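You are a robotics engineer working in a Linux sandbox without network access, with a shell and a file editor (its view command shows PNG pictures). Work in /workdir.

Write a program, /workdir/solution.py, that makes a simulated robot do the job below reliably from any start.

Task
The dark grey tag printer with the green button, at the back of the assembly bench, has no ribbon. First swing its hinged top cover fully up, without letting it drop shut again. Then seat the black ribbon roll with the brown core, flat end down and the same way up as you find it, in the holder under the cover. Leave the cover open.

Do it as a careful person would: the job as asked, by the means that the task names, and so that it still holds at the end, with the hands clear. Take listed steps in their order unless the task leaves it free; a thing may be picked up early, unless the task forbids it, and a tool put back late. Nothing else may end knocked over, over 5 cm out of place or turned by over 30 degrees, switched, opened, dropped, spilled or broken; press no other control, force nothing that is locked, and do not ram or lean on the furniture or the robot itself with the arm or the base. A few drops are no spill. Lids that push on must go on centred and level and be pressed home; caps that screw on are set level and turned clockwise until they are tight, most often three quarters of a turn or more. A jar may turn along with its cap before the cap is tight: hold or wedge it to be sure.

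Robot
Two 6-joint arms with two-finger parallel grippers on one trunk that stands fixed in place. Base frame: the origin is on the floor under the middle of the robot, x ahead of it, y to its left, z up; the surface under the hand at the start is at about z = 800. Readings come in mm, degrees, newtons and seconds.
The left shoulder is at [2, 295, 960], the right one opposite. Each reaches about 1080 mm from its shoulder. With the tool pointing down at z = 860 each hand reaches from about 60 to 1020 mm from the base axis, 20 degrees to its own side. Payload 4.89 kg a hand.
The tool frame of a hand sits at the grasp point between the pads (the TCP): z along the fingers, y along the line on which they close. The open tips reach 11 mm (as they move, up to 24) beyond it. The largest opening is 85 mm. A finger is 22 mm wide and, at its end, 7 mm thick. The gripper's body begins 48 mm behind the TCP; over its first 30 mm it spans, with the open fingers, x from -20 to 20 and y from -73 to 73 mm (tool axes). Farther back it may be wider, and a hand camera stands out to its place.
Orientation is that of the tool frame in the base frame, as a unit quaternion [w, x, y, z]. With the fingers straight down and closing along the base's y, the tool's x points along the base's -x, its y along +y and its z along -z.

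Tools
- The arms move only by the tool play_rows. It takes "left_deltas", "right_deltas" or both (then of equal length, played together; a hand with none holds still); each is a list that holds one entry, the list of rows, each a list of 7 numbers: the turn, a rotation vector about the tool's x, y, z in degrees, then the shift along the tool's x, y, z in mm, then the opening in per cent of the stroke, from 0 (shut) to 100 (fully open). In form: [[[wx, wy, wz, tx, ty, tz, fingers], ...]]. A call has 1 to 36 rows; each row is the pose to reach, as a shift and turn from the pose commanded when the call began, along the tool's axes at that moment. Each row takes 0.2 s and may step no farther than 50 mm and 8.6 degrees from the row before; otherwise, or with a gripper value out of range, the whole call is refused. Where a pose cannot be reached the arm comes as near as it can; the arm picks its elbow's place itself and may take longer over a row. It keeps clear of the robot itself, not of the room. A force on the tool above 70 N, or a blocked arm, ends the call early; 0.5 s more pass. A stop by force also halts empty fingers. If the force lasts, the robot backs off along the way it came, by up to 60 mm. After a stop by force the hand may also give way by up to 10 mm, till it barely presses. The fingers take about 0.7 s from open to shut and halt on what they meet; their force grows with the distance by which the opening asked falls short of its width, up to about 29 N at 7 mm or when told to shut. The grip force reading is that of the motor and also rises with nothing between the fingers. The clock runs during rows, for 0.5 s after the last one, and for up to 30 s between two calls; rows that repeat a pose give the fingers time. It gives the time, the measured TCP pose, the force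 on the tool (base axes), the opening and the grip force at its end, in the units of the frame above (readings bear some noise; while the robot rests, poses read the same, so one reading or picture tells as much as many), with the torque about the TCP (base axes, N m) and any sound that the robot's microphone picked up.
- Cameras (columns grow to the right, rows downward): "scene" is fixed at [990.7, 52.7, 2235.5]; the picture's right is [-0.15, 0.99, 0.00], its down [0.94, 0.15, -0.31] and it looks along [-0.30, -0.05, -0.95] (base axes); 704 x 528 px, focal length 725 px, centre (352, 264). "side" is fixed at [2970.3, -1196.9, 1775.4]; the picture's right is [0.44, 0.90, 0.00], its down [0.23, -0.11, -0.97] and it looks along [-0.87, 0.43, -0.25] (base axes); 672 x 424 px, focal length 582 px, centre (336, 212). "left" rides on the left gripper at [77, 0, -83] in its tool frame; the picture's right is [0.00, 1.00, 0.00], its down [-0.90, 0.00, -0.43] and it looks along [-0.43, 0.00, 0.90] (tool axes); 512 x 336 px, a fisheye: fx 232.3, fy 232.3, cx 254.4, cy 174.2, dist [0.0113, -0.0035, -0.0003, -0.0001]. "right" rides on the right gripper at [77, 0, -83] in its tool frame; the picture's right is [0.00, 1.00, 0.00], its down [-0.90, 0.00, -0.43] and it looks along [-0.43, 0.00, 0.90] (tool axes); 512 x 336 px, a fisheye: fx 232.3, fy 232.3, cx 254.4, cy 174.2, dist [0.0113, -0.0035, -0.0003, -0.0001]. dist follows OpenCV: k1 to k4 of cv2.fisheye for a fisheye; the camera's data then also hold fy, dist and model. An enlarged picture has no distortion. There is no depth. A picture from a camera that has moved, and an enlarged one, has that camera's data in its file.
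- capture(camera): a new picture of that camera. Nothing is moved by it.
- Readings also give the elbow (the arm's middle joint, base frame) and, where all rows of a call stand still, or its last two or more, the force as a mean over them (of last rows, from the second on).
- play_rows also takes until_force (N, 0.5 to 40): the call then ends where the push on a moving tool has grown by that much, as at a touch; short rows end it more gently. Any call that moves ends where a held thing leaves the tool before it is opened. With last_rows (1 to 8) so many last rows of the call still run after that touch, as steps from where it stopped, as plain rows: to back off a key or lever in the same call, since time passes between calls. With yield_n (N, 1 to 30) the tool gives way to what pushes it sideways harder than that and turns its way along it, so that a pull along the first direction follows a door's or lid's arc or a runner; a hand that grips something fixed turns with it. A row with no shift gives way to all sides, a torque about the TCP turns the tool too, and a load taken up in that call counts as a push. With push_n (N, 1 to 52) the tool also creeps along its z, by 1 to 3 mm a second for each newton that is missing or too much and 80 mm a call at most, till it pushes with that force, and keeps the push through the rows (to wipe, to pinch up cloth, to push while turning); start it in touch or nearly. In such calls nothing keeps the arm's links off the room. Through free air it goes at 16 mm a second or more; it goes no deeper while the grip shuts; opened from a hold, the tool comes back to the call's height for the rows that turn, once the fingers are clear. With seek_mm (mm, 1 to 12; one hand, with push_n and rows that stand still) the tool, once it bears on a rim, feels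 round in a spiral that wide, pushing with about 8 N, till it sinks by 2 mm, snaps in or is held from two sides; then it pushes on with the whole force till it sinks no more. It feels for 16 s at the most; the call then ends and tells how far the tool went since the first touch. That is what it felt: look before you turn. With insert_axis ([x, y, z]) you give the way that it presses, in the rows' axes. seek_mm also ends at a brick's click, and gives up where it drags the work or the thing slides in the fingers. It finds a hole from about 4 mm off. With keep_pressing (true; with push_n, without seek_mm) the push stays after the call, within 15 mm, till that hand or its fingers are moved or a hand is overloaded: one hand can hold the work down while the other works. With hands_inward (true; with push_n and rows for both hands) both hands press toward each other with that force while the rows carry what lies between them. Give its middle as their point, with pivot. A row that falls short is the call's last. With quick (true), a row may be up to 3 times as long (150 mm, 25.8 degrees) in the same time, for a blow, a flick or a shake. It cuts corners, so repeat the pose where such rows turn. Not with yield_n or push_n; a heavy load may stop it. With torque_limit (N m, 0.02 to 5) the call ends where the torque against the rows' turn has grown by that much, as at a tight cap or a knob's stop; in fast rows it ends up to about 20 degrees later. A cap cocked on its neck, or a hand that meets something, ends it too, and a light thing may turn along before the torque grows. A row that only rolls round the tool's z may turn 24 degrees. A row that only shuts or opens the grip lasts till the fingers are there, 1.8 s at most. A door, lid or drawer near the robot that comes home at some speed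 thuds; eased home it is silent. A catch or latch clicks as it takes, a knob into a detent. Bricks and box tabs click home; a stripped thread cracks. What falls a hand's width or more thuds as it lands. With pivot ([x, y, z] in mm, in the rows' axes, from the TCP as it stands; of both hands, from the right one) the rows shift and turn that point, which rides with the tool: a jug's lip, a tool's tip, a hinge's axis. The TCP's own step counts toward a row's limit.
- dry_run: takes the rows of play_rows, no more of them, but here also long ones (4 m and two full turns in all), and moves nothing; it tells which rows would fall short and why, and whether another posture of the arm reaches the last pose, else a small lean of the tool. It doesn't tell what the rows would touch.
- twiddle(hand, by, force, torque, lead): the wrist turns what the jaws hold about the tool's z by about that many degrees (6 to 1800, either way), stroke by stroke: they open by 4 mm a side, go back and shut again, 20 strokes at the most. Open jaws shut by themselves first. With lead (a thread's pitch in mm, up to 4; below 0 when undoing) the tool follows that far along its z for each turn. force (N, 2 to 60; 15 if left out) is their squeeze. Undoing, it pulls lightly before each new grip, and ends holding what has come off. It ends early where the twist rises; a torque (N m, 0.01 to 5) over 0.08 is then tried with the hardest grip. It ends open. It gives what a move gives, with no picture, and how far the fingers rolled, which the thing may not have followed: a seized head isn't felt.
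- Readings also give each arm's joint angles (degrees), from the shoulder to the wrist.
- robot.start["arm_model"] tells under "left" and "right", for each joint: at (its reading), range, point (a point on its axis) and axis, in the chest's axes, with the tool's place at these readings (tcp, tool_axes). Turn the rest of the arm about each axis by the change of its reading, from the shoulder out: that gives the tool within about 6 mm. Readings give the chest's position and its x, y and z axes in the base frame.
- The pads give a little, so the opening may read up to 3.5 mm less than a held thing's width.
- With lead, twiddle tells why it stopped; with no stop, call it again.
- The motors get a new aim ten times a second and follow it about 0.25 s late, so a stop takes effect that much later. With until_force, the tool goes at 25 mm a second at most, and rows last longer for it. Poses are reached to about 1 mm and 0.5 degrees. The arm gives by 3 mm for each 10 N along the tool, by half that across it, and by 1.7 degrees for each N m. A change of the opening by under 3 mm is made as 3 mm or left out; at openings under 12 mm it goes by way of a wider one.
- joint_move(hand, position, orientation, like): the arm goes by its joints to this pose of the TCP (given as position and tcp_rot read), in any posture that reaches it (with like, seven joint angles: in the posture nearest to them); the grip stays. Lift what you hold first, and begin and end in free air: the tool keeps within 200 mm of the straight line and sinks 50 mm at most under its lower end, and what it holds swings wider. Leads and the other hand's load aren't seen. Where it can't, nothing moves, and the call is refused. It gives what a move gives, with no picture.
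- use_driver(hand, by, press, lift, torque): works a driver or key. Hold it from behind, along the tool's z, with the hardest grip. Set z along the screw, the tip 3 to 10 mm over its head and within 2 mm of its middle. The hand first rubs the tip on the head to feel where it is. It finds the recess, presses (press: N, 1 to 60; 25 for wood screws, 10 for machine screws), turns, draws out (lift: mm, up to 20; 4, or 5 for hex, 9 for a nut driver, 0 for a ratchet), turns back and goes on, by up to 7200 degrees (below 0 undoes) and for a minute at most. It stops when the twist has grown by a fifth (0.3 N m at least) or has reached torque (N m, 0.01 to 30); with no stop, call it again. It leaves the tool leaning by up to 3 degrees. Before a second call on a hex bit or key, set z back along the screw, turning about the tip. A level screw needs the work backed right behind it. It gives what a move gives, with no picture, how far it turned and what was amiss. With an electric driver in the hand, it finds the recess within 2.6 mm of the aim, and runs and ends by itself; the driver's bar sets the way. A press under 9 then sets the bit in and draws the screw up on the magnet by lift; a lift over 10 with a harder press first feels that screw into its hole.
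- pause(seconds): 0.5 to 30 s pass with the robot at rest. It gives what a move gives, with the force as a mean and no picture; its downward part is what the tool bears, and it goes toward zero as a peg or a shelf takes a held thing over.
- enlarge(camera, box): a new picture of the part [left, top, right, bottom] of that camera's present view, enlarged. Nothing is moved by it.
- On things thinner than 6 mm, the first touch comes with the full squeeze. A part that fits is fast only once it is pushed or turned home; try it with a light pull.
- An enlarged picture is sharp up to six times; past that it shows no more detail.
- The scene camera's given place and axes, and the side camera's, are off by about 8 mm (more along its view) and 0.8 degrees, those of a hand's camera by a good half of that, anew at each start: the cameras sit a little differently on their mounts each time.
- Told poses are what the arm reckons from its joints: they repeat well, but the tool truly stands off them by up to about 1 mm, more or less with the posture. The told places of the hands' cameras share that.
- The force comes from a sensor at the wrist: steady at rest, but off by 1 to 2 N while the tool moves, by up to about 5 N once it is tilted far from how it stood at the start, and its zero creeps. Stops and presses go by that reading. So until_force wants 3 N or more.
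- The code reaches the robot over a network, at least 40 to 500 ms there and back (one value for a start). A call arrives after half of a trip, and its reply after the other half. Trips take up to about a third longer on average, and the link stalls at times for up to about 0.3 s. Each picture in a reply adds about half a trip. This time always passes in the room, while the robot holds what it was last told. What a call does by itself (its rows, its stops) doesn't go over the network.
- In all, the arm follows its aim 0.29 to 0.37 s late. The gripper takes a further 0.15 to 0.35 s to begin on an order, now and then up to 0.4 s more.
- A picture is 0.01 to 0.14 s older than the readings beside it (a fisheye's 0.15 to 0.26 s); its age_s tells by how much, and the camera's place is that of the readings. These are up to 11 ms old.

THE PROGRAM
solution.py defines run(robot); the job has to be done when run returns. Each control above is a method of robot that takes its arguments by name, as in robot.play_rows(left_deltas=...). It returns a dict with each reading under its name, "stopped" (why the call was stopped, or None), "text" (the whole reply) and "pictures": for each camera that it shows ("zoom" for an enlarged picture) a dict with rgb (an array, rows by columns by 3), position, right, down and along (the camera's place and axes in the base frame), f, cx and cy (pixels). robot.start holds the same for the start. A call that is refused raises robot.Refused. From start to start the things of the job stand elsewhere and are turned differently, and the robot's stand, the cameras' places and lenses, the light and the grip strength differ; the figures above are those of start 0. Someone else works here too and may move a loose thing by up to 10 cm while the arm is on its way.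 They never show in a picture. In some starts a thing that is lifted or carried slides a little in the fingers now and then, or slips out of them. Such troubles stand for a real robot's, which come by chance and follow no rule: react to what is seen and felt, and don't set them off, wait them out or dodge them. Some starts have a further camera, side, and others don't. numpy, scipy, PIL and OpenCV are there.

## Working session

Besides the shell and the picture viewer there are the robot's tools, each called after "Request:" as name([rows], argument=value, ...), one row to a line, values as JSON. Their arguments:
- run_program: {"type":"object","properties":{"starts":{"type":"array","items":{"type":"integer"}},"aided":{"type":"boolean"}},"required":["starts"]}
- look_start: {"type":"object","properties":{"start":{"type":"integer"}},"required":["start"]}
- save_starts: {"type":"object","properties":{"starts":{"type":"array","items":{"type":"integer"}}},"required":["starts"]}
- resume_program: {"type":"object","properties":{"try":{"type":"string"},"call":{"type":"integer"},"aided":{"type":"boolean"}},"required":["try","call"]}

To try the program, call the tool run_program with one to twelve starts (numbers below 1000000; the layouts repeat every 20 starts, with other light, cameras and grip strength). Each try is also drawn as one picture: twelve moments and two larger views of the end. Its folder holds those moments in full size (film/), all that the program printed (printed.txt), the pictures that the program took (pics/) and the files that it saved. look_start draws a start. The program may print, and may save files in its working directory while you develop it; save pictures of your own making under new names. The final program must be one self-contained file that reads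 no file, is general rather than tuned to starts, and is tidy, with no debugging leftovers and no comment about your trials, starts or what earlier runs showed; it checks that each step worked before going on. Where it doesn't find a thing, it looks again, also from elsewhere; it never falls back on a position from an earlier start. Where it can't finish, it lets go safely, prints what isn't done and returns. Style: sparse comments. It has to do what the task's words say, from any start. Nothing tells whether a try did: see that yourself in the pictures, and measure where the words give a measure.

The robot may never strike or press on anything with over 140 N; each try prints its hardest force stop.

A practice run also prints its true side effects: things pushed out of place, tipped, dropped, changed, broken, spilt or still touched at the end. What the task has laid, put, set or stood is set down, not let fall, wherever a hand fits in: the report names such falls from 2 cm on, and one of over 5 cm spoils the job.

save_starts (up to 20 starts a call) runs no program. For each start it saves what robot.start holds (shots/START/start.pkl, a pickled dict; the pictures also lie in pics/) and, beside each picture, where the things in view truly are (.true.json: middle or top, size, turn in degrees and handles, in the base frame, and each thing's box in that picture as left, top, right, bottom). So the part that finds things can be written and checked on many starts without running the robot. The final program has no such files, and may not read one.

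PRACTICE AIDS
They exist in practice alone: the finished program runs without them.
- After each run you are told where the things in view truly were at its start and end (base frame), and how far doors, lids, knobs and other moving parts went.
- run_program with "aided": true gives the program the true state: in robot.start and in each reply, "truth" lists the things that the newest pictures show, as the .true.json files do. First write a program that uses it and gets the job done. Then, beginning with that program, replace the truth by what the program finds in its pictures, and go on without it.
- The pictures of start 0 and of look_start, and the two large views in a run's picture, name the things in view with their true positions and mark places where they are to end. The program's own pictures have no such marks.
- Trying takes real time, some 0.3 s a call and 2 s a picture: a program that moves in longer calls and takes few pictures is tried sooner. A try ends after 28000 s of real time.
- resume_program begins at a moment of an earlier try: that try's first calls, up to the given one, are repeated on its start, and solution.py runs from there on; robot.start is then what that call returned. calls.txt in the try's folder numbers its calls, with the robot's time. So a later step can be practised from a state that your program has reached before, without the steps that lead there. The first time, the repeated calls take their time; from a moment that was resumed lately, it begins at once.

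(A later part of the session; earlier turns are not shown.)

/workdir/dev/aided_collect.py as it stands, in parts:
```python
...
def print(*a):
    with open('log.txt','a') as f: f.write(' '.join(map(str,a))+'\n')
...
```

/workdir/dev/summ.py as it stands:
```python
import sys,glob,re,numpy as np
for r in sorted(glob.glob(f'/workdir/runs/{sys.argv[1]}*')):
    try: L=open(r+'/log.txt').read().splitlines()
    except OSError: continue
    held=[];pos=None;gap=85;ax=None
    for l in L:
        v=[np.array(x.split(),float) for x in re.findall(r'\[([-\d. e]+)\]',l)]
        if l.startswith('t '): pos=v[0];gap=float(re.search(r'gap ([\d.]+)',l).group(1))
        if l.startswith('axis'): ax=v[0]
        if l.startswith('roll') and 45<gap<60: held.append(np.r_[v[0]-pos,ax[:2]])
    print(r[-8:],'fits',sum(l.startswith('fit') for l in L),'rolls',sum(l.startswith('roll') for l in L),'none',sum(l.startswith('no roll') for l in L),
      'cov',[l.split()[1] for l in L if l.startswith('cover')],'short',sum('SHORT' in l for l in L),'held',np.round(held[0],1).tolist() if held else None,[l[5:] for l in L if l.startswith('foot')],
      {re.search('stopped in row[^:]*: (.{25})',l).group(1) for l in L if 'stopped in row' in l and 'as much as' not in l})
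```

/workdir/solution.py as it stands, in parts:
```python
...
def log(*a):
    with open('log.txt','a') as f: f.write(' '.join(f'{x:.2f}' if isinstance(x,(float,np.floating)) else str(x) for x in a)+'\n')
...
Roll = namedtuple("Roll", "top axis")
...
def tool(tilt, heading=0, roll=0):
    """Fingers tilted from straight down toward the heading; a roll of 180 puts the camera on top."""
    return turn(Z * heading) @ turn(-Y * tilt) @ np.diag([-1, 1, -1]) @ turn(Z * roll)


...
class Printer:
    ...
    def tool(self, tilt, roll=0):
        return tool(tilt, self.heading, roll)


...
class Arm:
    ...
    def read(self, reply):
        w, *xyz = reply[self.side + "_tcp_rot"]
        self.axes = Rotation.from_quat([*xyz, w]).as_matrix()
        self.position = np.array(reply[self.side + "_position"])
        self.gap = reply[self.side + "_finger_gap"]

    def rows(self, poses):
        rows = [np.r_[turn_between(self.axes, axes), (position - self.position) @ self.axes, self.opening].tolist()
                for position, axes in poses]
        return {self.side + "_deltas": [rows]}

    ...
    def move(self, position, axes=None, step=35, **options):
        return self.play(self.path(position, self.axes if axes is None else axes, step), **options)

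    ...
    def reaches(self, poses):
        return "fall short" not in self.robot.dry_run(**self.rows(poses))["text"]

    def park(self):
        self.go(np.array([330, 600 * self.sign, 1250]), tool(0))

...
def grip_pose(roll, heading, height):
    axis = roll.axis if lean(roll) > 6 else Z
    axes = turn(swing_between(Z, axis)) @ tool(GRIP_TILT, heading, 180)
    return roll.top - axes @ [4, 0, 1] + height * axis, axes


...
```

Request:
run_program(starts=[200,201,202,203,204,205,206,207,208,209,210,211])

```text
start 200: the program ran to its end; ended at 109 s after 71 calls; force stops 0; side effects: none; picture: runs/013_start200/film.png
truly, at the start (base frame, mm): tag printer lid middle [891.0, 25.0, 952.0], turned to -0.0 degrees (shut 0.0, open 100.0); ribbon roll middle [491.0, 18.0, 820.0], turned -69.0 degrees; control unit screw middle [622.0, -158.0, 835.0], slid to 6.0 (shut 0.0, open 6.0); control unit screw middle [623.0, -100.0, 841.0], slid to 0.0 (shut 0.0, open 6.0); control unit lid middle [620.0, -204.0, 832.0], turned to -0.0 degrees (shut 0.0, open 110.0); control unit lid middle [620.0, -54.0, 832.0], turned to -0.0 degrees (shut 0.0, open 110.0); control unit middle [620.0, -204.0, 815.0], turned -93.0 degrees
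truly, at the end (base frame, mm): tag printer lid middle [982.0, 25.0, 1032.0], turned to 100.0 degrees (shut 0.0, open 100.0); ribbon roll middle [895.0, 24.0, 923.0], turned -69.0 degrees; tag printer ribbon seat top [895.0, 25.0, 903.0], turned -90.0 degrees; counting scale tare button middle [766.0, 205.0, 852.0], slid to -0.0 (shut 0.0, open 5.0); loaded housing middle [595.0, 241.0, 811.0], turned -90.0 degrees; circuit board middle [595.0, 241.0, 810.0], turned -90.0 degrees; sensor middle [585.0, 111.0, 812.0], turned -90.0 degrees; loaded housing middle [675.0, 241.0, 811.0], turned -87.0 degrees; sensor middle [655.0, 111.0, 812.0], turned -94.0 degrees; circuit board middle [675.0, 241.0, 810.0], turned -87.0 degrees; counting scale power switch middle [765.0, 355.0, 856.0], turned to 0.0 degrees (shut 0.0, open 90.0)
truly, parts that move: tag printer lid turns from 0 (shut) to 100 (open) degrees: -0 at the start, -0 to 100 on the way, 100 at the end; control unit screw slides from 0 (shut) to 6 (open) mm: 6 at the start, 0 to 6 on the way, 6 at the end; control unit lid turns from 0 (shut) to 110 (open) degrees: -0 at the start, -0 to -0 on the way, -0 at the end; control unit lid turns from 0 (shut) to 110 (open) degrees: -0 at the start, -0 to -0 on the way, -0 at the end; tag printer print button slides from 0 (shut) to 5 (open) mm: -0 at the start, -0 to -0 on the way, -0 at the end; tag printer power switch turns from 0 (shut) to 90 (open) degrees: 0 at the start, 0 to 0 on the way, 0 at the end; screwdriver direction switch slides from 0 (shut) to 10 (open) mm: -0 at the start, -0 to -0 on the way, -0 at the end; screwdriver charger power switch turns from 0 (shut) to 90 (open) degrees: 0 at the start, 0 to 0 on the way, 0 at the end
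Done: the cover is open and the roll is seated.

start 201: the program ran to its end; ended at 133 s after 81 calls; force stops 0; side effects: none; picture: runs/013_start201/film.png
truly, at the start (base frame, mm): tag printer lid middle [891.0, -25.0, 952.0], turned to -0.0 degrees (shut 0.0, open 100.0); ribbon roll middle [364.0, -121.0, 820.0], turned 107.0 degrees
truly, at the end (base frame, mm): tag printer lid middle [982.0, -25.0, 1032.0], turned to 100.0 degrees (shut 0.0, open 100.0); ribbon roll middle [896.0, -25.0, 923.0], turned 106.0 degrees; tag printer ribbon seat top [895.0, -25.0, 903.0], turned -90.0 degrees; control unit lid middle [525.0, -160.0, 832.0], turned to -0.0 degrees (shut 0.0, open 110.0); electric screwdriver middle [931.0, -278.0, 978.0], turned -90.0 degrees; control unit lid middle [525.0, -310.0, 832.0], turned to -0.0 degrees (shut 0.0, open 110.0); tag printer power switch middle [778.0, -110.0, 860.0], turned to 0.0 degrees (shut 0.0, open 90.0); tag printer print button middle [850.0, -120.0, 902.0], slid to -0.0 (shut 0.0, open 5.0); control unit middle [525.0, -160.0, 815.0], turned -86.0 degrees; control unit middle [525.0, -310.0, 815.0], turned -93.0 degrees; screwdriver charger power switch middle [855.0, -255.0, 862.0], turned to 0.0 degrees (shut 0.0, open 90.0)
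truly, parts that move: tag printer lid turns from 0 (shut) to 100 (open) degrees: -0 at the start, -0 to 100 on the way, 100 at the end; tag printer print button slides from 0 (shut) to 5 (open) mm: -0 at the start, -0 to -0 on the way, -0 at the end; tag printer power switch turns from 0 (shut) to 90 (open) degrees: 0 at the start, 0 to 0 on the way, 0 at the end; screwdriver charger power switch turns from 0 (shut) to 90 (open) degrees: 0 at the start, 0 to 0 on the way, 0 at the end; counting scale tare button slides from 0 (shut) to 5 (open) mm: -0 at the start, -0 to -0 on the way, -0 at the end; counting scale pan slides from -1 (shut) to 9 (open) mm: -0 at the start, -0 to -0 on the way, -0 at the end; control unit lid turns from 0 (shut) to 110 (open) degrees: -0 at the start, -0 to -0 on the way, -0 at the end; counting scale power switch turns from 0 (shut) to 90 (open) degrees: 0 at the start, 0 to 0 on the way, 0 at the end
Done: the cover is open and the roll is seated.

start 202: the program ran to its end; ended at 127 s after 71 calls; force stops 0; side effects: none; picture: runs/013_start202/film.png
truly, at the start (base frame, mm): tag printer lid middle [891.0, 75.0, 952.0], turned to -0.0 degrees (shut 0.0, open 100.0); ribbon roll middle [383.0, 192.0, 820.0], turned -112.0 degrees; loaded housing middle [595.0, 265.0, 811.0], turned -90.0 degrees; circuit board middle [595.0, 265.0, 810.0], turned -90.0 degrees; sensor middle [585.0, 135.0, 812.0], turned -90.0 degrees; loaded housing middle [675.0, 265.0, 811.0], turned -87.0 degrees; circuit board middle [675.0, 265.0, 810.0], turned -87.0 degrees
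truly, at the end (base frame, mm): tag printer lid middle [982.0, 75.0, 1032.0], turned to 100.0 degrees (shut 0.0, open 100.0); ribbon roll middle [895.0, 75.0, 923.0], turned -112.0 degrees; tag printer ribbon seat top [895.0, 75.0, 903.0], turned -90.0 degrees; counting scale tare button middle [767.0, 255.0, 852.0], slid to -0.0 (shut 0.0, open 5.0); sensor middle [585.0, 135.0, 812.0], turned -90.0 degrees; sensor middle [655.0, 135.0, 812.0], turned -94.0 degrees; loaded housing middle [595.0, 265.0, 811.0], turned -90.0 degrees; circuit board middle [595.0, 265.0, 810.0], turned -90.0 degrees; loaded housing middle [675.0, 265.0, 811.0], turned -87.0 degrees; circuit board middle [675.0, 265.0, 810.0], turned -87.0 degrees; counting scale power switch middle [765.0, 405.0, 856.0], turned to 0.0 degrees (shut 0.0, open 90.0)
truly, parts that move: tag printer lid turns from 0 (shut) to 100 (open) degrees: -0 at the start, -0 to 100 on the way, 100 at the end; tag printer print button slides from 0 (shut) to 5 (open) mm: -0 at the start, -0 to -0 on the way, -0 at the end; tag printer power switch turns from 0 (shut) to 90 (open) degrees: 0 at the start, 0 to 0 on the way, 0 at the end; screwdriver direction switch slides from 0 (shut) to 10 (open) mm: -0 at the start, -0 to -0 on the way, -0 at the end; control unit lid turns from 0 (shut) to 110 (open) degrees: -0 at the start, -0 to -0 on the way, -0 at the end; screwdriver charger power switch turns from 0 (shut) to 90 (open) degrees: 0 at the start, 0 to 0 on the way, 0 at the end; counting scale tare button slides from 0 (shut) to 5 (open) mm: -0 at the start, -0 to -0 on the way, -0 at the end; control unit lid turns from 0 (shut) to 110 (open) degrees: -0 at the start, -0 to -0 on the way, -0 at the end
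Done: the cover is open and the roll is seated.

start 203: the program ran to its end; ended at 122 s after 82 calls; force stops 0; side effects: none; picture: runs/013_start203/film.png
truly, at the start (base frame, mm): tag printer lid middle [891.0, 25.0, 952.0], turned to -0.0 degrees (shut 0.0, open 100.0); ribbon roll middle [336.0, -210.0, 820.0], turned -55.0 degrees; control unit lid middle [551.0, -260.0, 832.0], turned to -0.0 degrees (shut 0.0, open 110.0); control unit lid middle [551.0, -110.0, 832.0], turned to -0.0 degrees (shut 0.0, open 110.0)
truly, at the end (base frame, mm): tag printer lid middle [982.0, 25.0, 1032.0], turned to 100.0 degrees (shut 0.0, open 100.0); ribbon roll middle [896.0, 26.0, 923.0], turned -135.0 degrees; tag printer ribbon seat top [895.0, 25.0, 903.0], turned -90.0 degrees; counting scale tare button middle [767.0, 205.0, 852.0], slid to -0.0 (shut 0.0, open 5.0); loaded housing middle [607.0, 185.0, 811.0], turned -87.0 degrees; circuit board middle [607.0, 185.0, 810.0], turned -87.0 degrees; loaded housing middle [527.0, 185.0, 811.0], turned -90.0 degrees; circuit board middle [527.0, 185.0, 810.0], turned -90.0 degrees; counting scale power switch middle [765.0, 355.0, 856.0], turned to 0.0 degrees (shut 0.0, open 90.0); cover middle [604.0, 323.0, 805.0], turned -89.0 degrees; sensor middle [587.0, 55.0, 812.0], turned -94.0 degrees; tray middle [567.0, 325.0, 811.0], turned -91.0 degrees; cover middle [531.0, 327.0, 805.0], turned -89.0 degrees; sensor middle [517.0, 55.0, 812.0], turned -90.0 degrees
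truly, parts that move: tag printer lid turns from 0 (shut) to 100 (open) degrees: -0 at the start, -0 to 100 on the way, 100 at the end; control unit lid turns from 0 (shut) to 110 (open) degrees: -0 at the start, -0 to -0 on the way, -0 at the end; control unit lid turns from 0 (shut) to 110 (open) degrees: -0 at the start, -0 to -0 on the way, -0 at the end; tag printer print button slides from 0 (shut) to 5 (open) mm: -0 at the start, -0 to -0 on the way, -0 at the end; tag printer power switch turns from 0 (shut) to 90 (open) degrees: 0 at the start, 0 to 0 on the way, 0 at the end; screwdriver direction switch slides from 0 (shut) to 10 (open) mm: -0 at the start, -0 to -0 on the way, -0 at the end; screwdriver charger power switch turns from 0 (shut) to 90 (open) degrees: 0 at the start, 0 to 0 on the way, 0 at the end; counting scale tare button slides from 0 (shut) to 5 (open) mm: -0 at the start, -0 to -0 on the way, -0 at the end
Done: the cover is open and the roll is seated.

start 204: the program ran to its end; ended at 133 s after 71 calls; force stops 0; side effects: none; picture: runs/013_start204/film.png
truly, at the start (base frame, mm): tag printer lid middle [891.0, 25.0, 952.0], turned to -0.0 degrees (shut 0.0, open 100.0); ribbon roll middle [380.0, -229.0, 820.0], turned -169.0 degrees; tag printer ribbon seat top [895.0, 25.0, 903.0], turned -90.0 degrees
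truly, at the end (base frame, mm): tag printer lid middle [982.0, 25.0, 1032.0], turned to 100.0 degrees (shut 0.0, open 100.0); ribbon roll middle [896.0, 25.0, 923.0], turned -169.0 degrees; tag printer ribbon seat top [895.0, 25.0, 903.0], turned -90.0 degrees; counting scale tare button middle [767.0, 205.0, 852.0], slid to -0.0 (shut 0.0, open 5.0); loaded housing middle [569.0, 185.0, 811.0], turned -90.0 degrees; circuit board middle [569.0, 185.0, 810.0], turned -90.0 degrees; loaded housing middle [649.0, 185.0, 811.0], turned -87.0 degrees; circuit board middle [649.0, 185.0, 810.0], turned -87.0 degrees; counting scale power switch middle [765.0, 355.0, 856.0], turned to 0.0 degrees (shut 0.0, open 90.0); tray middle [609.0, 325.0, 811.0], turned -91.0 degrees; sensor middle [629.0, 55.0, 812.0], turned -94.0 degrees; cover middle [573.0, 327.0, 805.0], turned -89.0 degrees; sensor middle [559.0, 55.0, 812.0], turned -90.0 degrees; cover middle [646.0, 323.0, 805.0], turned -89.0 degrees
truly, parts that move: tag printer lid turns from 0 (shut) to 100 (open) degrees: -0 at the start, -0 to 100 on the way, 100 at the end; tag printer print button slides from 0 (shut) to 5 (open) mm: -0 at the start, -0 to -0 on the way, -0 at the end; tag printer power switch turns from 0 (shut) to 90 (open) degrees: 0 at the start, 0 to 0 on the way, 0 at the end; screwdriver direction switch slides from 0 (shut) to 10 (open) mm: -0 at the start, -0 to -0 on the way, -0 at the end; screwdriver charger power switch turns from 0 (shut) to 90 (open) degrees: 0 at the start, 0 to 0 on the way, 0 at the end; counting scale tare button slides from 0 (shut) to 5 (open) mm: -0 at the start, -0 to -0 on the way, -0 at the end; control unit lid turns from 0 (shut) to 110 (open) degrees: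 -0 at the start, -0 to -0 on the way, -0 at the end; counting scale pan slides from -1 (shut) to 9 (open) mm: -0 at the start, -0 to -0 on the way, -0 at the end
Done: the cover is open and the roll is seated.

start 205: the program ran to its end; ended at 122 s after 81 calls; force stops 0; side effects: none; picture: runs/013_start205/film.png
truly, at the start (base frame, mm): tag printer lid middle [941.0, 25.0, 952.0], turned to -0.0 degrees (shut 0.0, open 100.0); ribbon roll middle [431.0, -225.0, 820.0], turned -39.0 degrees; loaded housing middle [526.0, 185.0, 811.0], turned -90.0 degrees; circuit board middle [526.0, 185.0, 810.0], turned -90.0 degrees; cover middle [530.0, 327.0, 805.0], turned -89.0 degrees; loaded housing middle [606.0, 185.0, 811.0], turned -87.0 degrees; tray middle [566.0, 325.0, 811.0], turned -91.0 degrees; circuit board middle [606.0, 185.0, 810.0], turned -87.0 degrees; cover middle [603.0, 323.0, 805.0], turned -89.0 degrees; sensor middle [516.0, 55.0, 812.0], turned -90.0 degrees
truly, at the end (base frame, mm): tag printer lid middle [1032.0, 25.0, 1032.0], turned to 100.0 degrees (shut 0.0, open 100.0); ribbon roll middle [945.0, 25.0, 923.0], turned -38.0 degrees; tag printer ribbon seat top [945.0, 25.0, 903.0], turned -90.0 degrees; loaded housing middle [606.0, 185.0, 811.0], turned -87.0 degrees; circuit board middle [606.0, 185.0, 810.0], turned -87.0 degrees; loaded housing middle [526.0, 185.0, 811.0], turned -90.0 degrees; circuit board middle [526.0, 185.0, 810.0], turned -90.0 degrees; counting scale tare button middle [817.0, 205.0, 852.0], slid to -0.0 (shut 0.0, open 5.0); cover middle [603.0, 323.0, 805.0], turned -89.0 degrees; sensor middle [586.0, 55.0, 812.0], turned -94.0 degrees; tray middle [566.0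, 325.0, 811.0], turned -91.0 degrees; cover middle [530.0, 327.0, 805.0], turned -89.0 degrees; sensor middle [516.0, 55.0, 812.0], turned -90.0 degrees
truly, parts that move: tag printer lid turns from 0 (shut) to 100 (open) degrees: -0 at the start, -0 to 100 on the way, 100 at the end; tag printer print button slides from 0 (shut) to 5 (open) mm: -0 at the start, -0 to -0 on the way, -0 at the end; tag printer power switch turns from 0 (shut) to 90 (open) degrees: 0 at the start, 0 to 0 on the way, 0 at the end; screwdriver direction switch slides from 0 (shut) to 10 (open) mm: -0 at the start, -0 to -0 on the way, -0 at the end; counting scale tare button slides from 0 (shut) to 5 (open) mm: -0 at the start, -0 to -0 on the way, -0 at the end; screwdriver charger power switch turns from 0 (shut) to 90 (open) degrees: 0 at the start, 0 to 0 on the way, 0 at the end; counting scale pan slides from -1 (shut) to 9 (open) mm: -0 at the start, -0 to -0 on the way, -0 at the end; control unit lid turns from 0 (shut) to 110 (open) degrees: -0 at the start, -0 to -0 on the way, -0 at the end
Done: the cover is open and the roll is seated.

start 206: the program ran to its end; ended at 138 s after 81 calls; force stops 0; side effects: none; picture: runs/013_start206/film.png
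truly, at the start (base frame, mm): tag printer lid middle [841.0, -25.0, 952.0], turned to -0.0 degrees (shut 0.0, open 100.0); ribbon roll middle [343.0, -117.0, 820.0], turned -1.0 degrees; tag printer ribbon seat top [845.0, -25.0, 903.0], turned -90.0 degrees
truly, at the end (base frame, mm): tag printer lid middle [932.0, -25.0, 1032.0], turned to 100.0 degrees (shut 0.0, open 100.0); ribbon roll middle [846.0, -25.0, 923.0], turned -3.0 degrees; tag printer ribbon seat top [845.0, -25.0, 903.0], turned -90.0 degrees; screwdriver direction switch middle [902.0, -276.0, 1064.0], slid to -0.0 (shut 0.0, open 10.0); electric screwdriver middle [881.0, -278.0, 978.0], turned -90.0 degrees; tag printer print button middle [800.0, -120.0, 902.0], slid to -0.0 (shut 0.0, open 5.0); tag printer power switch middle [728.0, -110.0, 860.0], turned to 0.0 degrees (shut 0.0, open 90.0); control unit lid middle [539.0, -160.0, 832.0], turned to -0.0 degrees (shut 0.0, open 110.0); control unit lid middle [539.0, -310.0, 832.0], turned to -0.0 degrees (shut 0.0, open 110.0); screwdriver charger power switch middle [805.0, -255.0, 862.0], turned to 0.0 degrees (shut 0.0, open 90.0); control unit middle [539.0, -160.0, 815.0], turned -86.0 degrees; control unit middle [539.0, -310.0, 815.0], turned -93.0 degrees
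truly, parts that move: tag printer lid turns from 0 (shut) to 100 (open) degrees: -0 at the start, -0 to 100 on the way, 100 at the end; tag printer print button slides from 0 (shut) to 5 (open) mm: -0 at the start, -0 to -0 on the way, -0 at the end; tag printer power switch turns from 0 (shut) to 90 (open) degrees: 0 at the start, 0 to 0 on the way, 0 at the end; screwdriver direction switch slides from 0 (shut) to 10 (open) mm: -0 at the start, -0 to -0 on the way, -0 at the end; screwdriver charger power switch turns from 0 (shut) to 90 (open) degrees: 0 at the start, 0 to 0 on the way, 0 at the end; counting scale tare button slides from 0 (shut) to 5 (open) mm: -0 at the start, -0 to -0 on the way, -0 at the end; control unit lid turns from 0 (shut) to 110 (open) degrees: -0 at the start, -0 to -0 on the way, -0 at the end; counting scale pan slides from -1 (shut) to 9 (open) mm: -0 at the start, -0 to -0 on the way, -0 at the end
Done: the cover is open and the roll is seated.

start 207: the program ran to its end; ended at 140 s after 81 calls; force stops 0; side effects: none; picture: runs/013_start207/film.png
truly, at the start (base frame, mm): tag printer lid middle [841.0, -25.0, 952.0], turned to -0.0 degrees (shut 0.0, open 100.0); ribbon roll middle [306.0, 81.0, 820.0], turned -49.0 degrees
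truly, at the end (base frame, mm): tag printer lid middle [932.0, -25.0, 1032.0], turned to 100.0 degrees (shut 0.0, open 100.0); ribbon roll middle [846.0, -25.0, 923.0], turned -51.0 degrees; tag printer ribbon seat top [845.0, -25.0, 903.0], turned -90.0 degrees; screwdriver direction switch middle [902.0, -276.0, 1064.0], slid to -0.0 (shut 0.0, open 10.0); electric screwdriver middle [880.0, -278.0, 978.0], turned -90.0 degrees; tag printer print button middle [800.0, -120.0, 902.0], slid to -0.0 (shut 0.0, open 5.0); tag printer power switch middle [728.0, -110.0, 860.0], turned to 0.0 degrees (shut 0.0, open 90.0); control unit lid middle [464.0, -160.0, 832.0], turned to -0.0 degrees (shut 0.0, open 110.0); screwdriver charger power switch middle [805.0, -255.0, 862.0], turned to 0.0 degrees (shut 0.0, open 90.0); control unit lid middle [464.0, -310.0, 832.0], turned to -0.0 degrees (shut 0.0, open 110.0); control unit middle [465.0, -160.0, 815.0], turned -86.0 degrees; control unit middle [465.0, -310.0, 815.0], turned -93.0 degrees
truly, parts that move: tag printer lid turns from 0 (shut) to 100 (open) degrees: -0 at the start, -0 to 100 on the way, 100 at the end; tag printer print button slides from 0 (shut) to 5 (open) mm: -0 at the start, -0 to -0 on the way, -0 at the end; tag printer power switch turns from 0 (shut) to 90 (open) degrees: 0 at the start, 0 to 0 on the way, 0 at the end; screwdriver direction switch slides from 0 (shut) to 10 (open) mm: -0 at the start, -0 to -0 on the way, -0 at the end; screwdriver charger power switch turns from 0 (shut) to 90 (open) degrees: 0 at the start, 0 to 0 on the way, 0 at the end; counting scale tare button slides from 0 (shut) to 5 (open) mm: -0 at the start, -0 to -0 on the way, -0 at the end; control unit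 lid turns from 0 (shut) to 110 (open) degrees: -0 at the start, -0 to -0 on the way, -0 at the end; counting scale pan slides from -1 (shut) to 9 (open) mm: -0 at the start, -0 to -0 on the way, -0 at the end
Done: the cover is open and the roll is seated.

start 208: the program ran to its end; ended at 123 s after 71 calls; force stops 0; side effects: none; picture: runs/013_start208/film.png
truly, at the start (base frame, mm): tag printer lid middle [941.0, 25.0, 952.0], turned to -0.0 degrees (shut 0.0, open 100.0); ribbon roll middle [407.0, -7.0, 820.0], turned 121.0 degrees
truly, at the end (base frame, mm): tag printer lid middle [1032.0, 25.0, 1032.0], turned to 100.0 degrees (shut 0.0, open 100.0); ribbon roll middle [945.0, 24.0, 923.0], turned 122.0 degrees; tag printer ribbon seat top [945.0, 25.0, 903.0], turned -90.0 degrees; loaded housing middle [645.0, 152.0, 811.0], turned -90.0 degrees; circuit board middle [645.0, 152.0, 810.0], turned -90.0 degrees; counting scale tare button middle [817.0, 205.0, 852.0], slid to -0.0 (shut 0.0, open 5.0); cover middle [649.0, 294.0, 805.0], turned -89.0 degrees; tray middle [685.0, 292.0, 811.0], turned -91.0 degrees; loaded housing middle [725.0, 152.0, 811.0], turned -87.0 degrees; circuit board middle [725.0, 152.0, 810.0], turned -87.0 degrees; cover middle [722.0, 290.0, 805.0], turned -89.0 degrees; sensor middle [635.0, 22.0, 812.0], turned -90.0 degrees
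truly, parts that move: tag printer lid turns from 0 (shut) to 100 (open) degrees: -0 at the start, -0 to 100 on the way, 100 at the end; tag printer print button slides from 0 (shut) to 5 (open) mm: -0 at the start, -0 to -0 on the way, -0 at the end; tag printer power switch turns from 0 (shut) to 90 (open) degrees: 0 at the start, 0 to 0 on the way, 0 at the end; screwdriver direction switch slides from 0 (shut) to 10 (open) mm: -0 at the start, -0 to -0 on the way, -0 at the end; counting scale tare button slides from 0 (shut) to 5 (open) mm: -0 at the start, -0 to -0 on the way, -0 at the end; screwdriver charger power switch turns from 0 (shut) to 90 (open) degrees: 0 at the start, 0 to 0 on the way, 0 at the end; control unit lid turns from 0 (shut) to 110 (open) degrees: -0 at the start, -0 to -0 on the way, -0 at the end; counting scale pan slides from -1 (shut) to 9 (open) mm: -0 at the start, -0 to -0 on the way, -0 at the end
Done: the cover is open and the roll is seated.

start 209: the program ran to its end; ended at 132 s after 86 calls; force stops 0; side effects: none; picture: runs/013_start209/film.png
truly, at the start (base frame, mm): tag printer lid middle [841.0, 25.0, 952.0], turned to -0.0 degrees (shut 0.0, open 100.0); ribbon roll middle [320.0, 53.0, 820.0], turned -28.0 degrees; control unit lid middle [452.0, -110.0, 832.0], turned to -0.0 degrees (shut 0.0, open 110.0); control unit lid middle [452.0, -260.0, 832.0], turned to -0.0 degrees (shut 0.0, open 110.0); control unit middle [453.0, -110.0, 815.0], turned -86.0 degrees; control unit middle [453.0, -260.0, 815.0], turned -93.0 degrees
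truly, at the end (base frame, mm): tag printer lid middle [932.0, 25.0, 1032.0], turned to 100.0 degrees (shut 0.0, open 100.0); ribbon roll middle [845.0, 25.0, 923.0], turned -70.0 degrees; tag printer ribbon seat top [845.0, 25.0, 903.0], turned -90.0 degrees; counting scale tare button middle [717.0, 205.0, 852.0], slid to -0.0 (shut 0.0, open 5.0); counting scale power switch middle [715.0, 355.0, 856.0], turned to 0.0 degrees (shut 0.0, open 90.0); loaded housing middle [508.0, 185.0, 811.0], turned -87.0 degrees; circuit board middle [508.0, 185.0, 810.0], turned -87.0 degrees; counting scale pan middle [850.0, 280.0, 877.0], slid to -0.0 (shut -1.0, open 9.0); cover middle [505.0, 323.0, 805.0], turned -89.0 degrees; loaded housing middle [428.0, 185.0, 811.0], turned -90.0 degrees; sensor middle [488.0, 55.0, 812.0], turned -94.0 degrees; circuit board middle [428.0, 185.0, 810.0], turned -90.0 degrees
truly, parts that move: tag printer lid turns from 0 (shut) to 100 (open) degrees: -0 at the start, -0 to 100 on the way, 100 at the end; control unit lid turns from 0 (shut) to 110 (open) degrees: -0 at the start, -0 to -0 on the way, -0 at the end; control unit lid turns from 0 (shut) to 110 (open) degrees: -0 at the start, -0 to -0 on the way, -0 at the end; tag printer print button slides from 0 (shut) to 5 (open) mm: -0 at the start, -0 to -0 on the way, -0 at the end; tag printer power switch turns from 0 (shut) to 90 (open) degrees: 0 at the start, 0 to 0 on the way, 0 at the end; screwdriver direction switch slides from 0 (shut) to 10 (open) mm: -0 at the start, -0 to -0 on the way, -0 at the end; screwdriver charger power switch turns from 0 (shut) to 90 (open) degrees: 0 at the start, 0 to 0 on the way, 0 at the end; counting scale tare button slides from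 0 (shut) to 5 (open) mm: -0 at the start, -0 to -0 on the way, -0 at the end
Done: the cover is open and the roll is seated.

start 210: the program ran to its end; ended at 144 s after 80 calls; force stops 0; side effects: none; picture: runs/013_start210/film.png
truly, at the start (base frame, mm): tag printer lid middle [891.0, 25.0, 952.0], turned to -0.0 degrees (shut 0.0, open 100.0); ribbon roll middle [337.0, -178.0, 820.0], turned -138.0 degrees
truly, at the end (base frame, mm): tag printer lid middle [982.0, 25.0, 1032.0], turned to 100.0 degrees (shut 0.0, open 100.0); ribbon roll middle [895.0, 25.0, 923.0], turned 163.0 degrees; tag printer ribbon seat top [895.0, 25.0, 903.0], turned -90.0 degrees; counting scale tare button middle [766.0, 205.0, 852.0], slid to -0.0 (shut 0.0, open 5.0); loaded housing middle [596.0, 185.0, 811.0], turned -87.0 degrees; circuit board middle [596.0, 185.0, 810.0], turned -87.0 degrees; loaded housing middle [516.0, 185.0, 811.0], turned -90.0 degrees; circuit board middle [516.0, 185.0, 810.0], turned -90.0 degrees; counting scale power switch middle [765.0, 355.0, 856.0], turned to 0.0 degrees (shut 0.0, open 90.0); cover middle [593.0, 323.0, 805.0], turned -89.0 degrees; sensor middle [576.0, 55.0, 812.0], turned -94.0 degrees; tray middle [556.0, 325.0, 811.0], turned -91.0 degrees; cover middle [520.0, 327.0, 805.0], turned -89.0 degrees; sensor middle [506.0, 55.0, 812.0], turned -90.0 degrees
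truly, parts that move: tag printer lid turns from 0 (shut) to 100 (open) degrees: -0 at the start, -0 to 100 on the way, 100 at the end; tag printer print button slides from 0 (shut) to 5 (open) mm: -0 at the start, -0 to -0 on the way, -0 at the end; tag printer power switch turns from 0 (shut) to 90 (open) degrees: 0 at the start, 0 to 0 on the way, 0 at the end; screwdriver direction switch slides from 0 (shut) to 10 (open) mm: -0 at the start, -0 to -0 on the way, -0 at the end; screwdriver charger power switch turns from 0 (shut) to 90 (open) degrees: 0 at the start, 0 to 0 on the way, 0 at the end; counting scale tare button slides from 0 (shut) to 5 (open) mm: -0 at the start, -0 to -0 on the way, -0 at the end; control unit lid turns from 0 (shut) to 110 (open) degrees: -0 at the start, -0 to -0 on the way, -0 at the end; counting scale pan slides from -1 (shut) to 9 (open) mm: -0 at the start, -0 to -0 on the way, -0 at the end
Done: the cover is open and the roll is seated.

start 211: the program ran to its end; ended at 119 s after 71 calls; force stops 0; side effects: none; picture: runs/013_start211/film.png
truly, at the start (base frame, mm): tag printer lid middle [941.0, 25.0, 952.0], turned to -0.0 degrees (shut 0.0, open 100.0); ribbon roll middle [420.0, -207.0, 820.0], turned -46.0 degrees; control unit lid middle [612.0, -260.0, 832.0], turned to -0.0 degrees (shut 0.0, open 110.0); control unit middle [613.0, -260.0, 815.0], turned -93.0 degrees; control unit lid middle [612.0, -110.0, 832.0], turned to -0.0 degrees (shut 0.0, open 110.0)
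truly, at the end (base frame, mm): tag printer lid middle [1032.0, 25.0, 1032.0], turned to 100.0 degrees (shut 0.0, open 100.0); ribbon roll middle [945.0, 25.0, 923.0], turned -47.0 degrees; tag printer ribbon seat top [945.0, 25.0, 903.0], turned -90.0 degrees; loaded housing middle [588.0, 185.0, 811.0], turned -90.0 degrees; circuit board middle [588.0, 185.0, 810.0], turned -90.0 degrees; loaded housing middle [668.0, 185.0, 811.0], turned -87.0 degrees; circuit board middle [668.0, 185.0, 810.0], turned -87.0 degrees; counting scale tare button middle [817.0, 205.0, 852.0], slid to -0.0 (shut 0.0, open 5.0); tray middle [628.0, 325.0, 811.0], turned -91.0 degrees; cover middle [592.0, 327.0, 805.0], turned -89.0 degrees; sensor middle [578.0, 55.0, 812.0], turned -90.0 degrees; sensor middle [648.0, 55.0, 812.0], turned -94.0 degrees; cover middle [665.0, 323.0, 805.0], turned -89.0 degrees; counting scale power switch middle [815.0, 355.0, 856.0], turned to 0.0 degrees (shut 0.0, open 90.0)
truly, parts that move: tag printer lid turns from 0 (shut) to 100 (open) degrees: -0 at the start, -0 to 100 on the way, 100 at the end; control unit lid turns from 0 (shut) to 110 (open) degrees: -0 at the start, -0 to -0 on the way, -0 at the end; control unit lid turns from 0 (shut) to 110 (open) degrees: -0 at the start, -0 to -0 on the way, -0 at the end; tag printer print button slides from 0 (shut) to 5 (open) mm: -0 at the start, -0 to -0 on the way, -0 at the end; tag printer power switch turns from 0 (shut) to 90 (open) degrees: 0 at the start, 0 to 0 on the way, 0 at the end; screwdriver direction switch slides from 0 (shut) to 10 (open) mm: -0 at the start, -0 to -0 on the way, -0 at the end; screwdriver charger power switch turns from 0 (shut) to 90 (open) degrees: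 0 at the start, 0 to 0 on the way, 0 at the end; counting scale tare button slides from 0 (shut) to 5 (open) mm: -0 at the start, -0 to -0 on the way, -0 at the end
Done: the cover is open and the roll is seated.
```

```bash
cd /workdir; python3 dev/summ.py 013; grep -h SHORT runs/013*/log.txt | cut -c1-100; grep -B2 -A3 "no roll" runs/013_start209/log.txt | cut -c1-110 | head -30
```

```text
start200 fits 1 rolls 8 none 0 cov ['40', '100', '101'] short 0 held [3.8, 0.4, 0.8, 0.7, 0.7] ['[-0.3 -0.1  0.4] False'] set()
start201 fits 1 rolls 10 none 1 cov ['40', '100', '100'] short 0 held [3.7, 0.2, 1.0, 0.3, 1.4] ['[ 0.  -0.1  0.2] False'] set()
start202 fits 1 rolls 8 none 0 cov ['41', '101', '100'] short 0 held [4.3, 0.3, -0.4, -0.3, 1.6] ['[-0.1  0.8  0.3] False'] set()
start203 fits 1 rolls 8 none 0 cov ['40', '99', '99'] short 0 held [2.6, 0.2, -0.5, 0.0, 1.1] ['[-0.2 -0.1 -0.2] False'] set()
start204 fits 1 rolls 8 none 0 cov ['40', '100', '100'] short 0 held [4.4, 0.6, 0.7, -0.3, 1.1] ['[0.2 0.3 0.4] False'] set()
start205 fits 1 rolls 11 none 0 cov ['41', '101', '101'] short 0 held [3.6, 0.8, -0.3, -0.6, 1.0] ['[ 0.3 -0.1  0.4] False'] set()
start206 fits 1 rolls 11 none 0 cov ['40', '101', '100'] short 0 held [3.5, -0.1, 1.0, -0.4, 0.4] ['[0.3 0.3 0.2] False'] set()
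start207 fits 1 rolls 11 none 0 cov ['40', '100', '100'] short 0 held [3.6, -0.5, 0.7, 0.0, 1.6] ['[ 0.2 -0.2  0.4] False'] set()
start208 fits 1 rolls 8 none 0 cov ['41', '101', '101'] short 0 held [4.0, 0.7, 0.2, 0.3, 1.7] ['[-0.2 -0.2  0.2] False'] set()
start209 fits 1 rolls 10 none 2 cov ['40', '99', '100'] short 0 held [4.3, -0.3, 1.0, 0.4, 0.7] ['[-0.1  0.2  0.2] False'] set()
start210 fits 1 rolls 8 none 0 cov ['38', '99', '99'] short 1 held [4.6, -0.5, -3.3, 0.0, 0.7] ['[0.2 0.2 0.5] False'] set()
start211 fits 1 rolls 8 none 0 cov ['40', '100', '100'] short 0 held [4.4, -0.5, 1.4, -0.3, 1.4] ['[ 0.1 -0.   0.2] False'] set()
t 102.60 l [ 333.7 -182.2  844.6] err [-0.4  0.3  3.5] F [0.3, -0.8, -0.3] gap 85.30   SHORT
roll [320.5  52.1 842.2] 2 
t 78.80 l [316.6  52.5 869.4] err [0.1 0.4 0.3] F [0.6, 0.4, 0.0] gap 85.10   
no roll near [320.5  52.1 842.2] 
t 81.70 l [316.3  52.9 951.5] err [-0.2  0.3 -0.7] F [0.6, 0.4, -0.2] gap 85.10   
no roll near [320.5  52.1 842.2] 
t 84.50 l [ 316.8   52.8 1024.2] err [ 0.5 -0.1  0.7] F [0.5, 1.0, -0.4] gap 85.10   
t 85.70 l [ 330.4   53.3 1050.5] err [ 0.4  0.5 -0. ] F [0.4, 0.6, 0.0] gap 85.10   
axis [-0.3  2.7  0. ] 0.77
```

View /workdir/runs/013_start210/film.png

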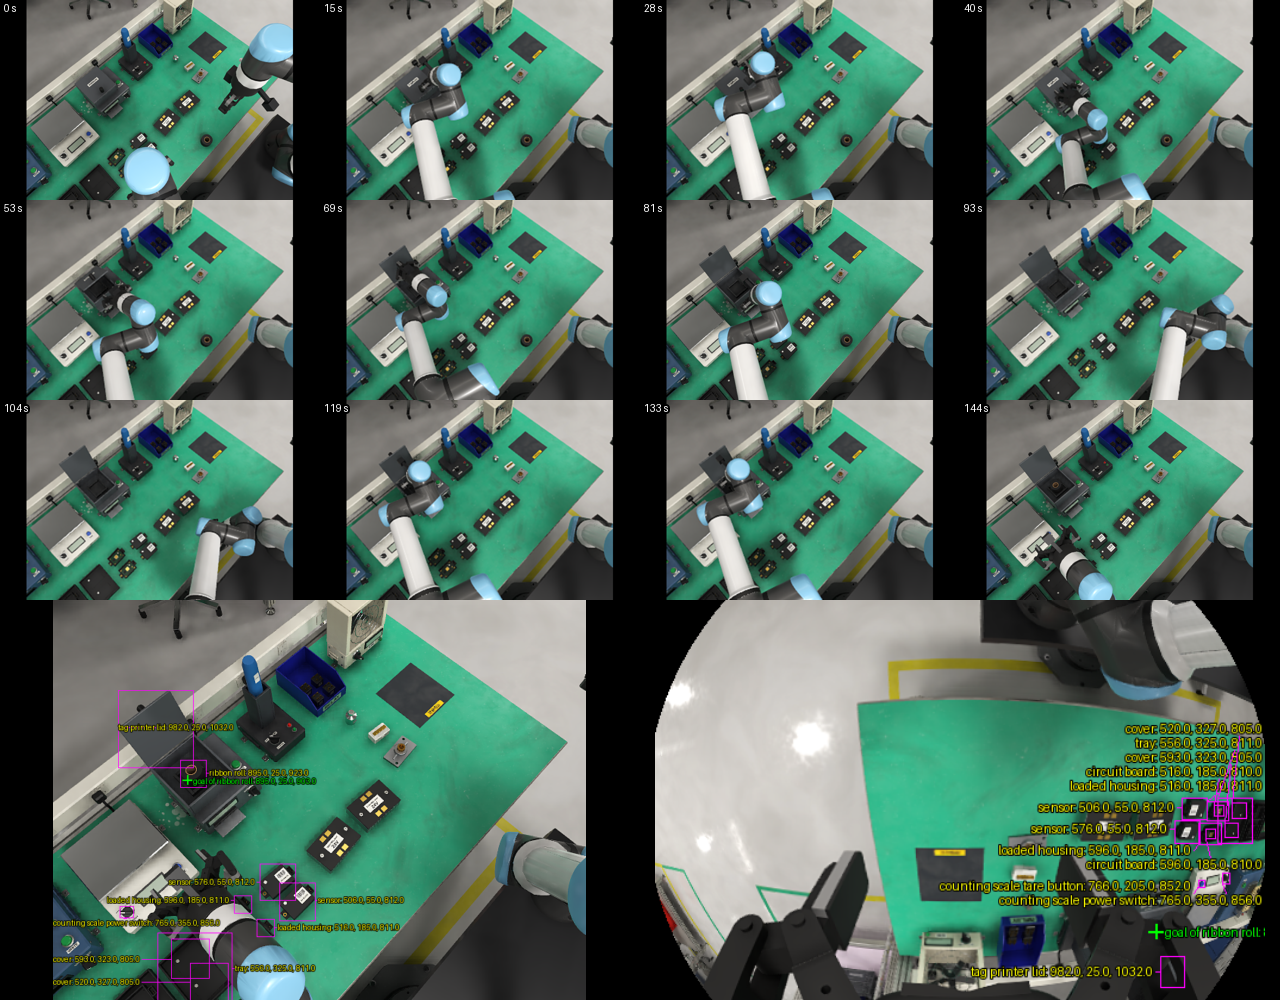

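```bash
cd /workdir; python3 - <<'E'
import glob,re,numpy as np
for r in sorted(glob.glob('runs/0[01]*/log.txt')):
    P=[np.array(re.search(r'\[([-\d. ]+)\]',l).group(1).split(),float) for l in open(r) if l.startswith('roll')]
    P=[p for p in P if len(p)==3 and p[2]<860 and p[0]<600]
    if P and np.linalg.norm(P[0][:2]-P[-1][:2])>8: print(r[5:-8],P[0][:2].round(),P[-1][:2].round(),round(np.linalg.norm(P[0][:2]-P[-1][:2])),end=' | ')
E
cp solution.py dev/sol_v2_dbg.py
python3 - <<'E'
s=open('/workdir/solution.py').read()
s+='''

def run(robot):
    left, right = Arm(robot, "left"), Arm(robot, "right")
    printer=Printer(np.array([895,25,903.]),0)
    right.park()
    arm=left
    arm.move(np.array([700,0,1100.]),tool(30))
    arm.move(np.array([700,0,1100.]),tool(30,0,180))
    for x in (220,260,300,340,400):
        line=[]
        for y in (-330,-280,-230,-180,-100,0,100,200,300):
            roll=Roll(np.array([x,y,840.]),Z)
            ok=[h for h in (-40,-20,0,20,40,60,80,100,120) if arm.reaches([grip_pose(roll,h,z) for z in (110,28,0)])]
            line.append(f'{y}:{ok}')
        log(x,*line)
    log(robot.dry_run(**arm.rows([grip_pose(Roll(np.array([300,-280,840.]),Z),40,z) for z in (110,28,0)]))['text'])
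    log(robot.dry_run(**arm.rows([grip_pose(Roll(np.array([260,-100,840.]),Z),0,z) for z in (110,28,0)]))['text'])
'''
open('/workdir/solution.py','w').write(s)
E
```

```text
009_start0 [492.  17.] [476.  86.] 71 | 009_start21 [ 364. -121.] [ 341. -216.] 98 | 010_start103 [ 336. -210.] [ 411. -236.] 79 | 010_start106 [ 344. -119.] [ 398. -196.] 95 | 010_start111 [ 421. -206.] [ 474. -206.] 54 | 012_start141 [ 363. -122.] [ 379. -206.] 86 | 012_start146 [ 342. -117.] [484. -58.] 154 | 012_start149 [320.  52.] [272. -13.] 81 | 013_start201 [ 365. -121.] [ 387. -211.] 93 | 013_start205 [ 432. -225.] [ 393. -187.] 55 | 013_start206 [ 343. -118.] [355. -57.] 62 | 013_start207 [308.  81.] [371. 100.] 67 | 013_start209 [320.  52.] [312. 152.] 100 | 
```

Request:
run_program(starts=[10], aided=true)

```text
start 10: the program ran to its end; ended at 102 s after 410 calls; force stops 0; side effects: none; picture: runs/014_start10/film.png
truly, at the start (base frame, mm): tag printer lid middle [891.0, 25.0, 952.0], turned to -0.0 degrees (shut 0.0, open 100.0); ribbon roll middle [337.0, -178.0, 820.0], turned -138.0 degrees; tag printer ribbon seat top [895.0, 25.0, 903.0], turned -90.0 degrees; control unit lid middle [540.0, -110.0, 832.0], turned to -0.0 degrees (shut 0.0, open 110.0); loaded housing middle [516.0, 185.0, 811.0], turned -90.0 degrees; circuit board middle [516.0, 185.0, 810.0], turned -90.0 degrees; control unit lid middle [540.0, -260.0, 832.0], turned to -0.0 degrees (shut 0.0, open 110.0); cover middle [520.0, 327.0, 805.0], turned -89.0 degrees; tray middle [556.0, 325.0, 811.0], turned -91.0 degrees; loaded housing middle [596.0, 185.0, 811.0], turned -87.0 degrees; circuit board middle [596.0, 185.0, 810.0], turned -87.0 degrees; cover middle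 [593.0, 323.0, 805.0], turned -89.0 degrees; control unit middle [541.0, -110.0, 815.0], turned -86.0 degrees
truly, at the end (base frame, mm): tag printer lid middle [891.0, 25.0, 952.0], turned to -0.0 degrees (shut 0.0, open 100.0); ribbon roll middle [337.0, -178.0, 820.0], turned -138.0 degrees; tag printer ribbon seat top [895.0, 25.0, 903.0], turned -90.0 degrees; tag printer print button middle [850.0, -70.0, 902.0], slid to -0.0 (shut 0.0, open 5.0); tag printer power switch middle [778.0, -60.0, 860.0], turned to 0.0 degrees (shut 0.0, open 90.0); sensor middle [576.0, 55.0, 812.0], turned -94.0 degrees; counting scale tare button middle [767.0, 205.0, 852.0], slid to -0.0 (shut 0.0, open 5.0); control unit lid middle [540.0, -110.0, 832.0], turned to -0.0 degrees (shut 0.0, open 110.0); electric screwdriver middle [930.0, -228.0, 978.0], turned -90.0 degrees; screwdriver direction switch middle [952.0, -226.0, 1064.0], slid to -0.0 (shut 0.0, open 10.0); control unit middle [541.0, -110.0, 815.0], turned -86.0 degrees; screwdriver charger power switch middle [855.0, -205.0, 862.0], turned to 0.0 degrees (shut 0.0, open 90.0); sensor middle [506.0, 55.0, 812.0], turned -90.0 degrees; loaded housing middle [596.0, 185.0, 811.0], turned -87.0 degrees; circuit board middle [596.0, 185.0, 810.0], turned -87.0 degrees; loaded housing middle [516.0, 185.0, 811.0], turned -90.0 degrees
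truly, parts that move: tag printer lid turns from 0 (shut) to 100 (open) degrees: -0 at the start, -0 to -0 on the way, -0 at the end; control unit lid turns from 0 (shut) to 110 (open) degrees: -0 at the start, -0 to -0 on the way, -0 at the end; control unit lid turns from 0 (shut) to 110 (open) degrees: -0 at the start, -0 to -0 on the way, -0 at the end; tag printer print button slides from 0 (shut) to 5 (open) mm: -0 at the start, -0 to -0 on the way, -0 at the end; tag printer power switch turns from 0 (shut) to 90 (open) degrees: 0 at the start, 0 to 0 on the way, 0 at the end; counting scale tare button slides from 0 (shut) to 5 (open) mm: -0 at the start, -0 to -0 on the way, -0 at the end; control unit lid turns from 0 (shut) to 110 (open) degrees: -0 at the start, -0 to -0 on the way, -0 at the end; screwdriver direction switch slides from 0 (shut) to 10 (open) mm: -0 at the start, -0 to -0 on the way, -0 at the end
```

```bash
cd /workdir; cp dev/sol_v2_dbg.py solution.py; cat runs/014*/log.txt | cut -c1-700
```

```text
t 3.50 r [ 330.  -599.8 1250.4] err [0.  0.2 0.4] F [0.0, 0.3, 0.0] gap 85.30   
t 6.40 l [ 699.3   -0.4 1100. ] err [-0.7 -0.4  0. ] F [-0.4, 0.8, 1.6] gap 85.30   
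t 11.80 l [ 700.    -0.1 1100.4] err [ 0.  -0.1  0.4] F [-0.6, 0.5, 2.2] gap 85.30   
220 -330:[] -280:[] -230:[] -180:[-40] -100:[-40, -20, 0, 20, 100, 120] 0:[-40, -20, 0, 20, 40, 60, 80, 100, 120] 100:[-20, 0, 20, 40, 60, 80, 100, 120] 200:[20, 40, 60, 80, 100, 120] 300:[80, 100, 120]
260 -330:[] -280:[] -230:[] -180:[-40, -20, 120] -100:[-40, -20, 0, 20, 80, 100, 120] 0:[-40, -20, 0, 20, 40, 60, 80, 100, 120] 100:[-20, 0, 20, 40, 60, 80, 100, 120] 200:[20, 40, 60, 80, 100, 120] 300:[60, 80, 100, 120]
300 -330:[] -280:[] -230:[-40, 120] -180:[-40, -20, 0, 100, 120] -100:[-40, -20, 0, 20, 40, 60, 80, 100, 120] 0:[-40, -20, 0, 20, 40, 60, 80, 100, 120] 100:[-20, 0, 20, 40, 60, 80, 100, 120] 200:[20, 40, 60, 80, 100, 120] 300:[60, 80, 100, 120]
340 -330:[] -280:[-40, 80, 100, 120] -230:[-40, -20, 80, 100, 120] -180:[-40, -20, 0, 20, 60, 80, 100, 120] -100:[-40, -20, 0, 20, 40, 60, 80, 100, 120] 0:[-20, 0, 20, 40, 60, 80, 100, 120] 100:[-20, 0, 20, 40, 60, 80, 100, 120] 200:[20, 40, 60, 80, 100, 120] 300:[40, 60, 80, 100, 120]
400 -330:[-40, -20] -280:[-40, -20, 0, 60, 80] -230:[-40, -20, 0, 20, 40, 60, 80, 100, 120] -180:[-40, -20, 0, 20, 40, 60, 80, 100, 120] -100:[-40, -20, 0, 20, 40, 60, 80, 100, 120] 0:[-20, 0, 20, 40, 60, 80, 100, 120] 100:[-20, 0, 20, 40, 60, 80, 100, 120] 200:[0, 20, 40, 60, 80, 100, 120] 300:[20, 40, 60, 80, 100, 120]
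left hand would fall short: row 1, 2, 3 (row 1: the arm would meet the other arm; short by 61.0 mm and 5.0 degrees; no clear posture reaches the last pose from here; it does with the tool turned by [0.0, 28.0, 11.0] degrees about the base axes)
every row is in reach
```

```bash
cd /workdir; python3 - <<'E'
s=open('/workdir/solution.py').read()
s+='''

def run(robot):
    left, right = Arm(robot, "left"), Arm(robot, "right")
    for arm,other in ((left,right),(right,left)):
        other.move(np.array([600,200*other.sign,1200.]),tool(30))
        other.park()
        arm.move(np.array([700,0,1100.]),tool(30))
        arm.move(np.array([700,0,1100.]),tool(30,0,180))
        for x in (220,260,300,340):
            line=[]
            for y in (-330,-280,-230,-180,0,300):
                roll=Roll(np.array([x,y*arm.sign,840.]),Z)
                ok=[h for h in (-120,-100,-80,-60,-40,0,80) if arm.reaches([grip_pose(roll,h*arm.sign,z) for z in (110,28,0)])]
                line.append(f'{y}:{ok}')
            log(x,*line)
        line=[]
        for y in (-330,-280,-230,-180,0,200,300):
            ok=[h for h in (-80,-60,-40,-20,0,20,40,80) if arm.reaches([(np.array([330,y*arm.sign,1050.]),tool(30,h*arm.sign,180))])]
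            line.append(f'{y}:{ok}')
        log('look',*line)
'''
open('/workdir/solution.py','w').write(s)
E
```

```text
(no output)
```

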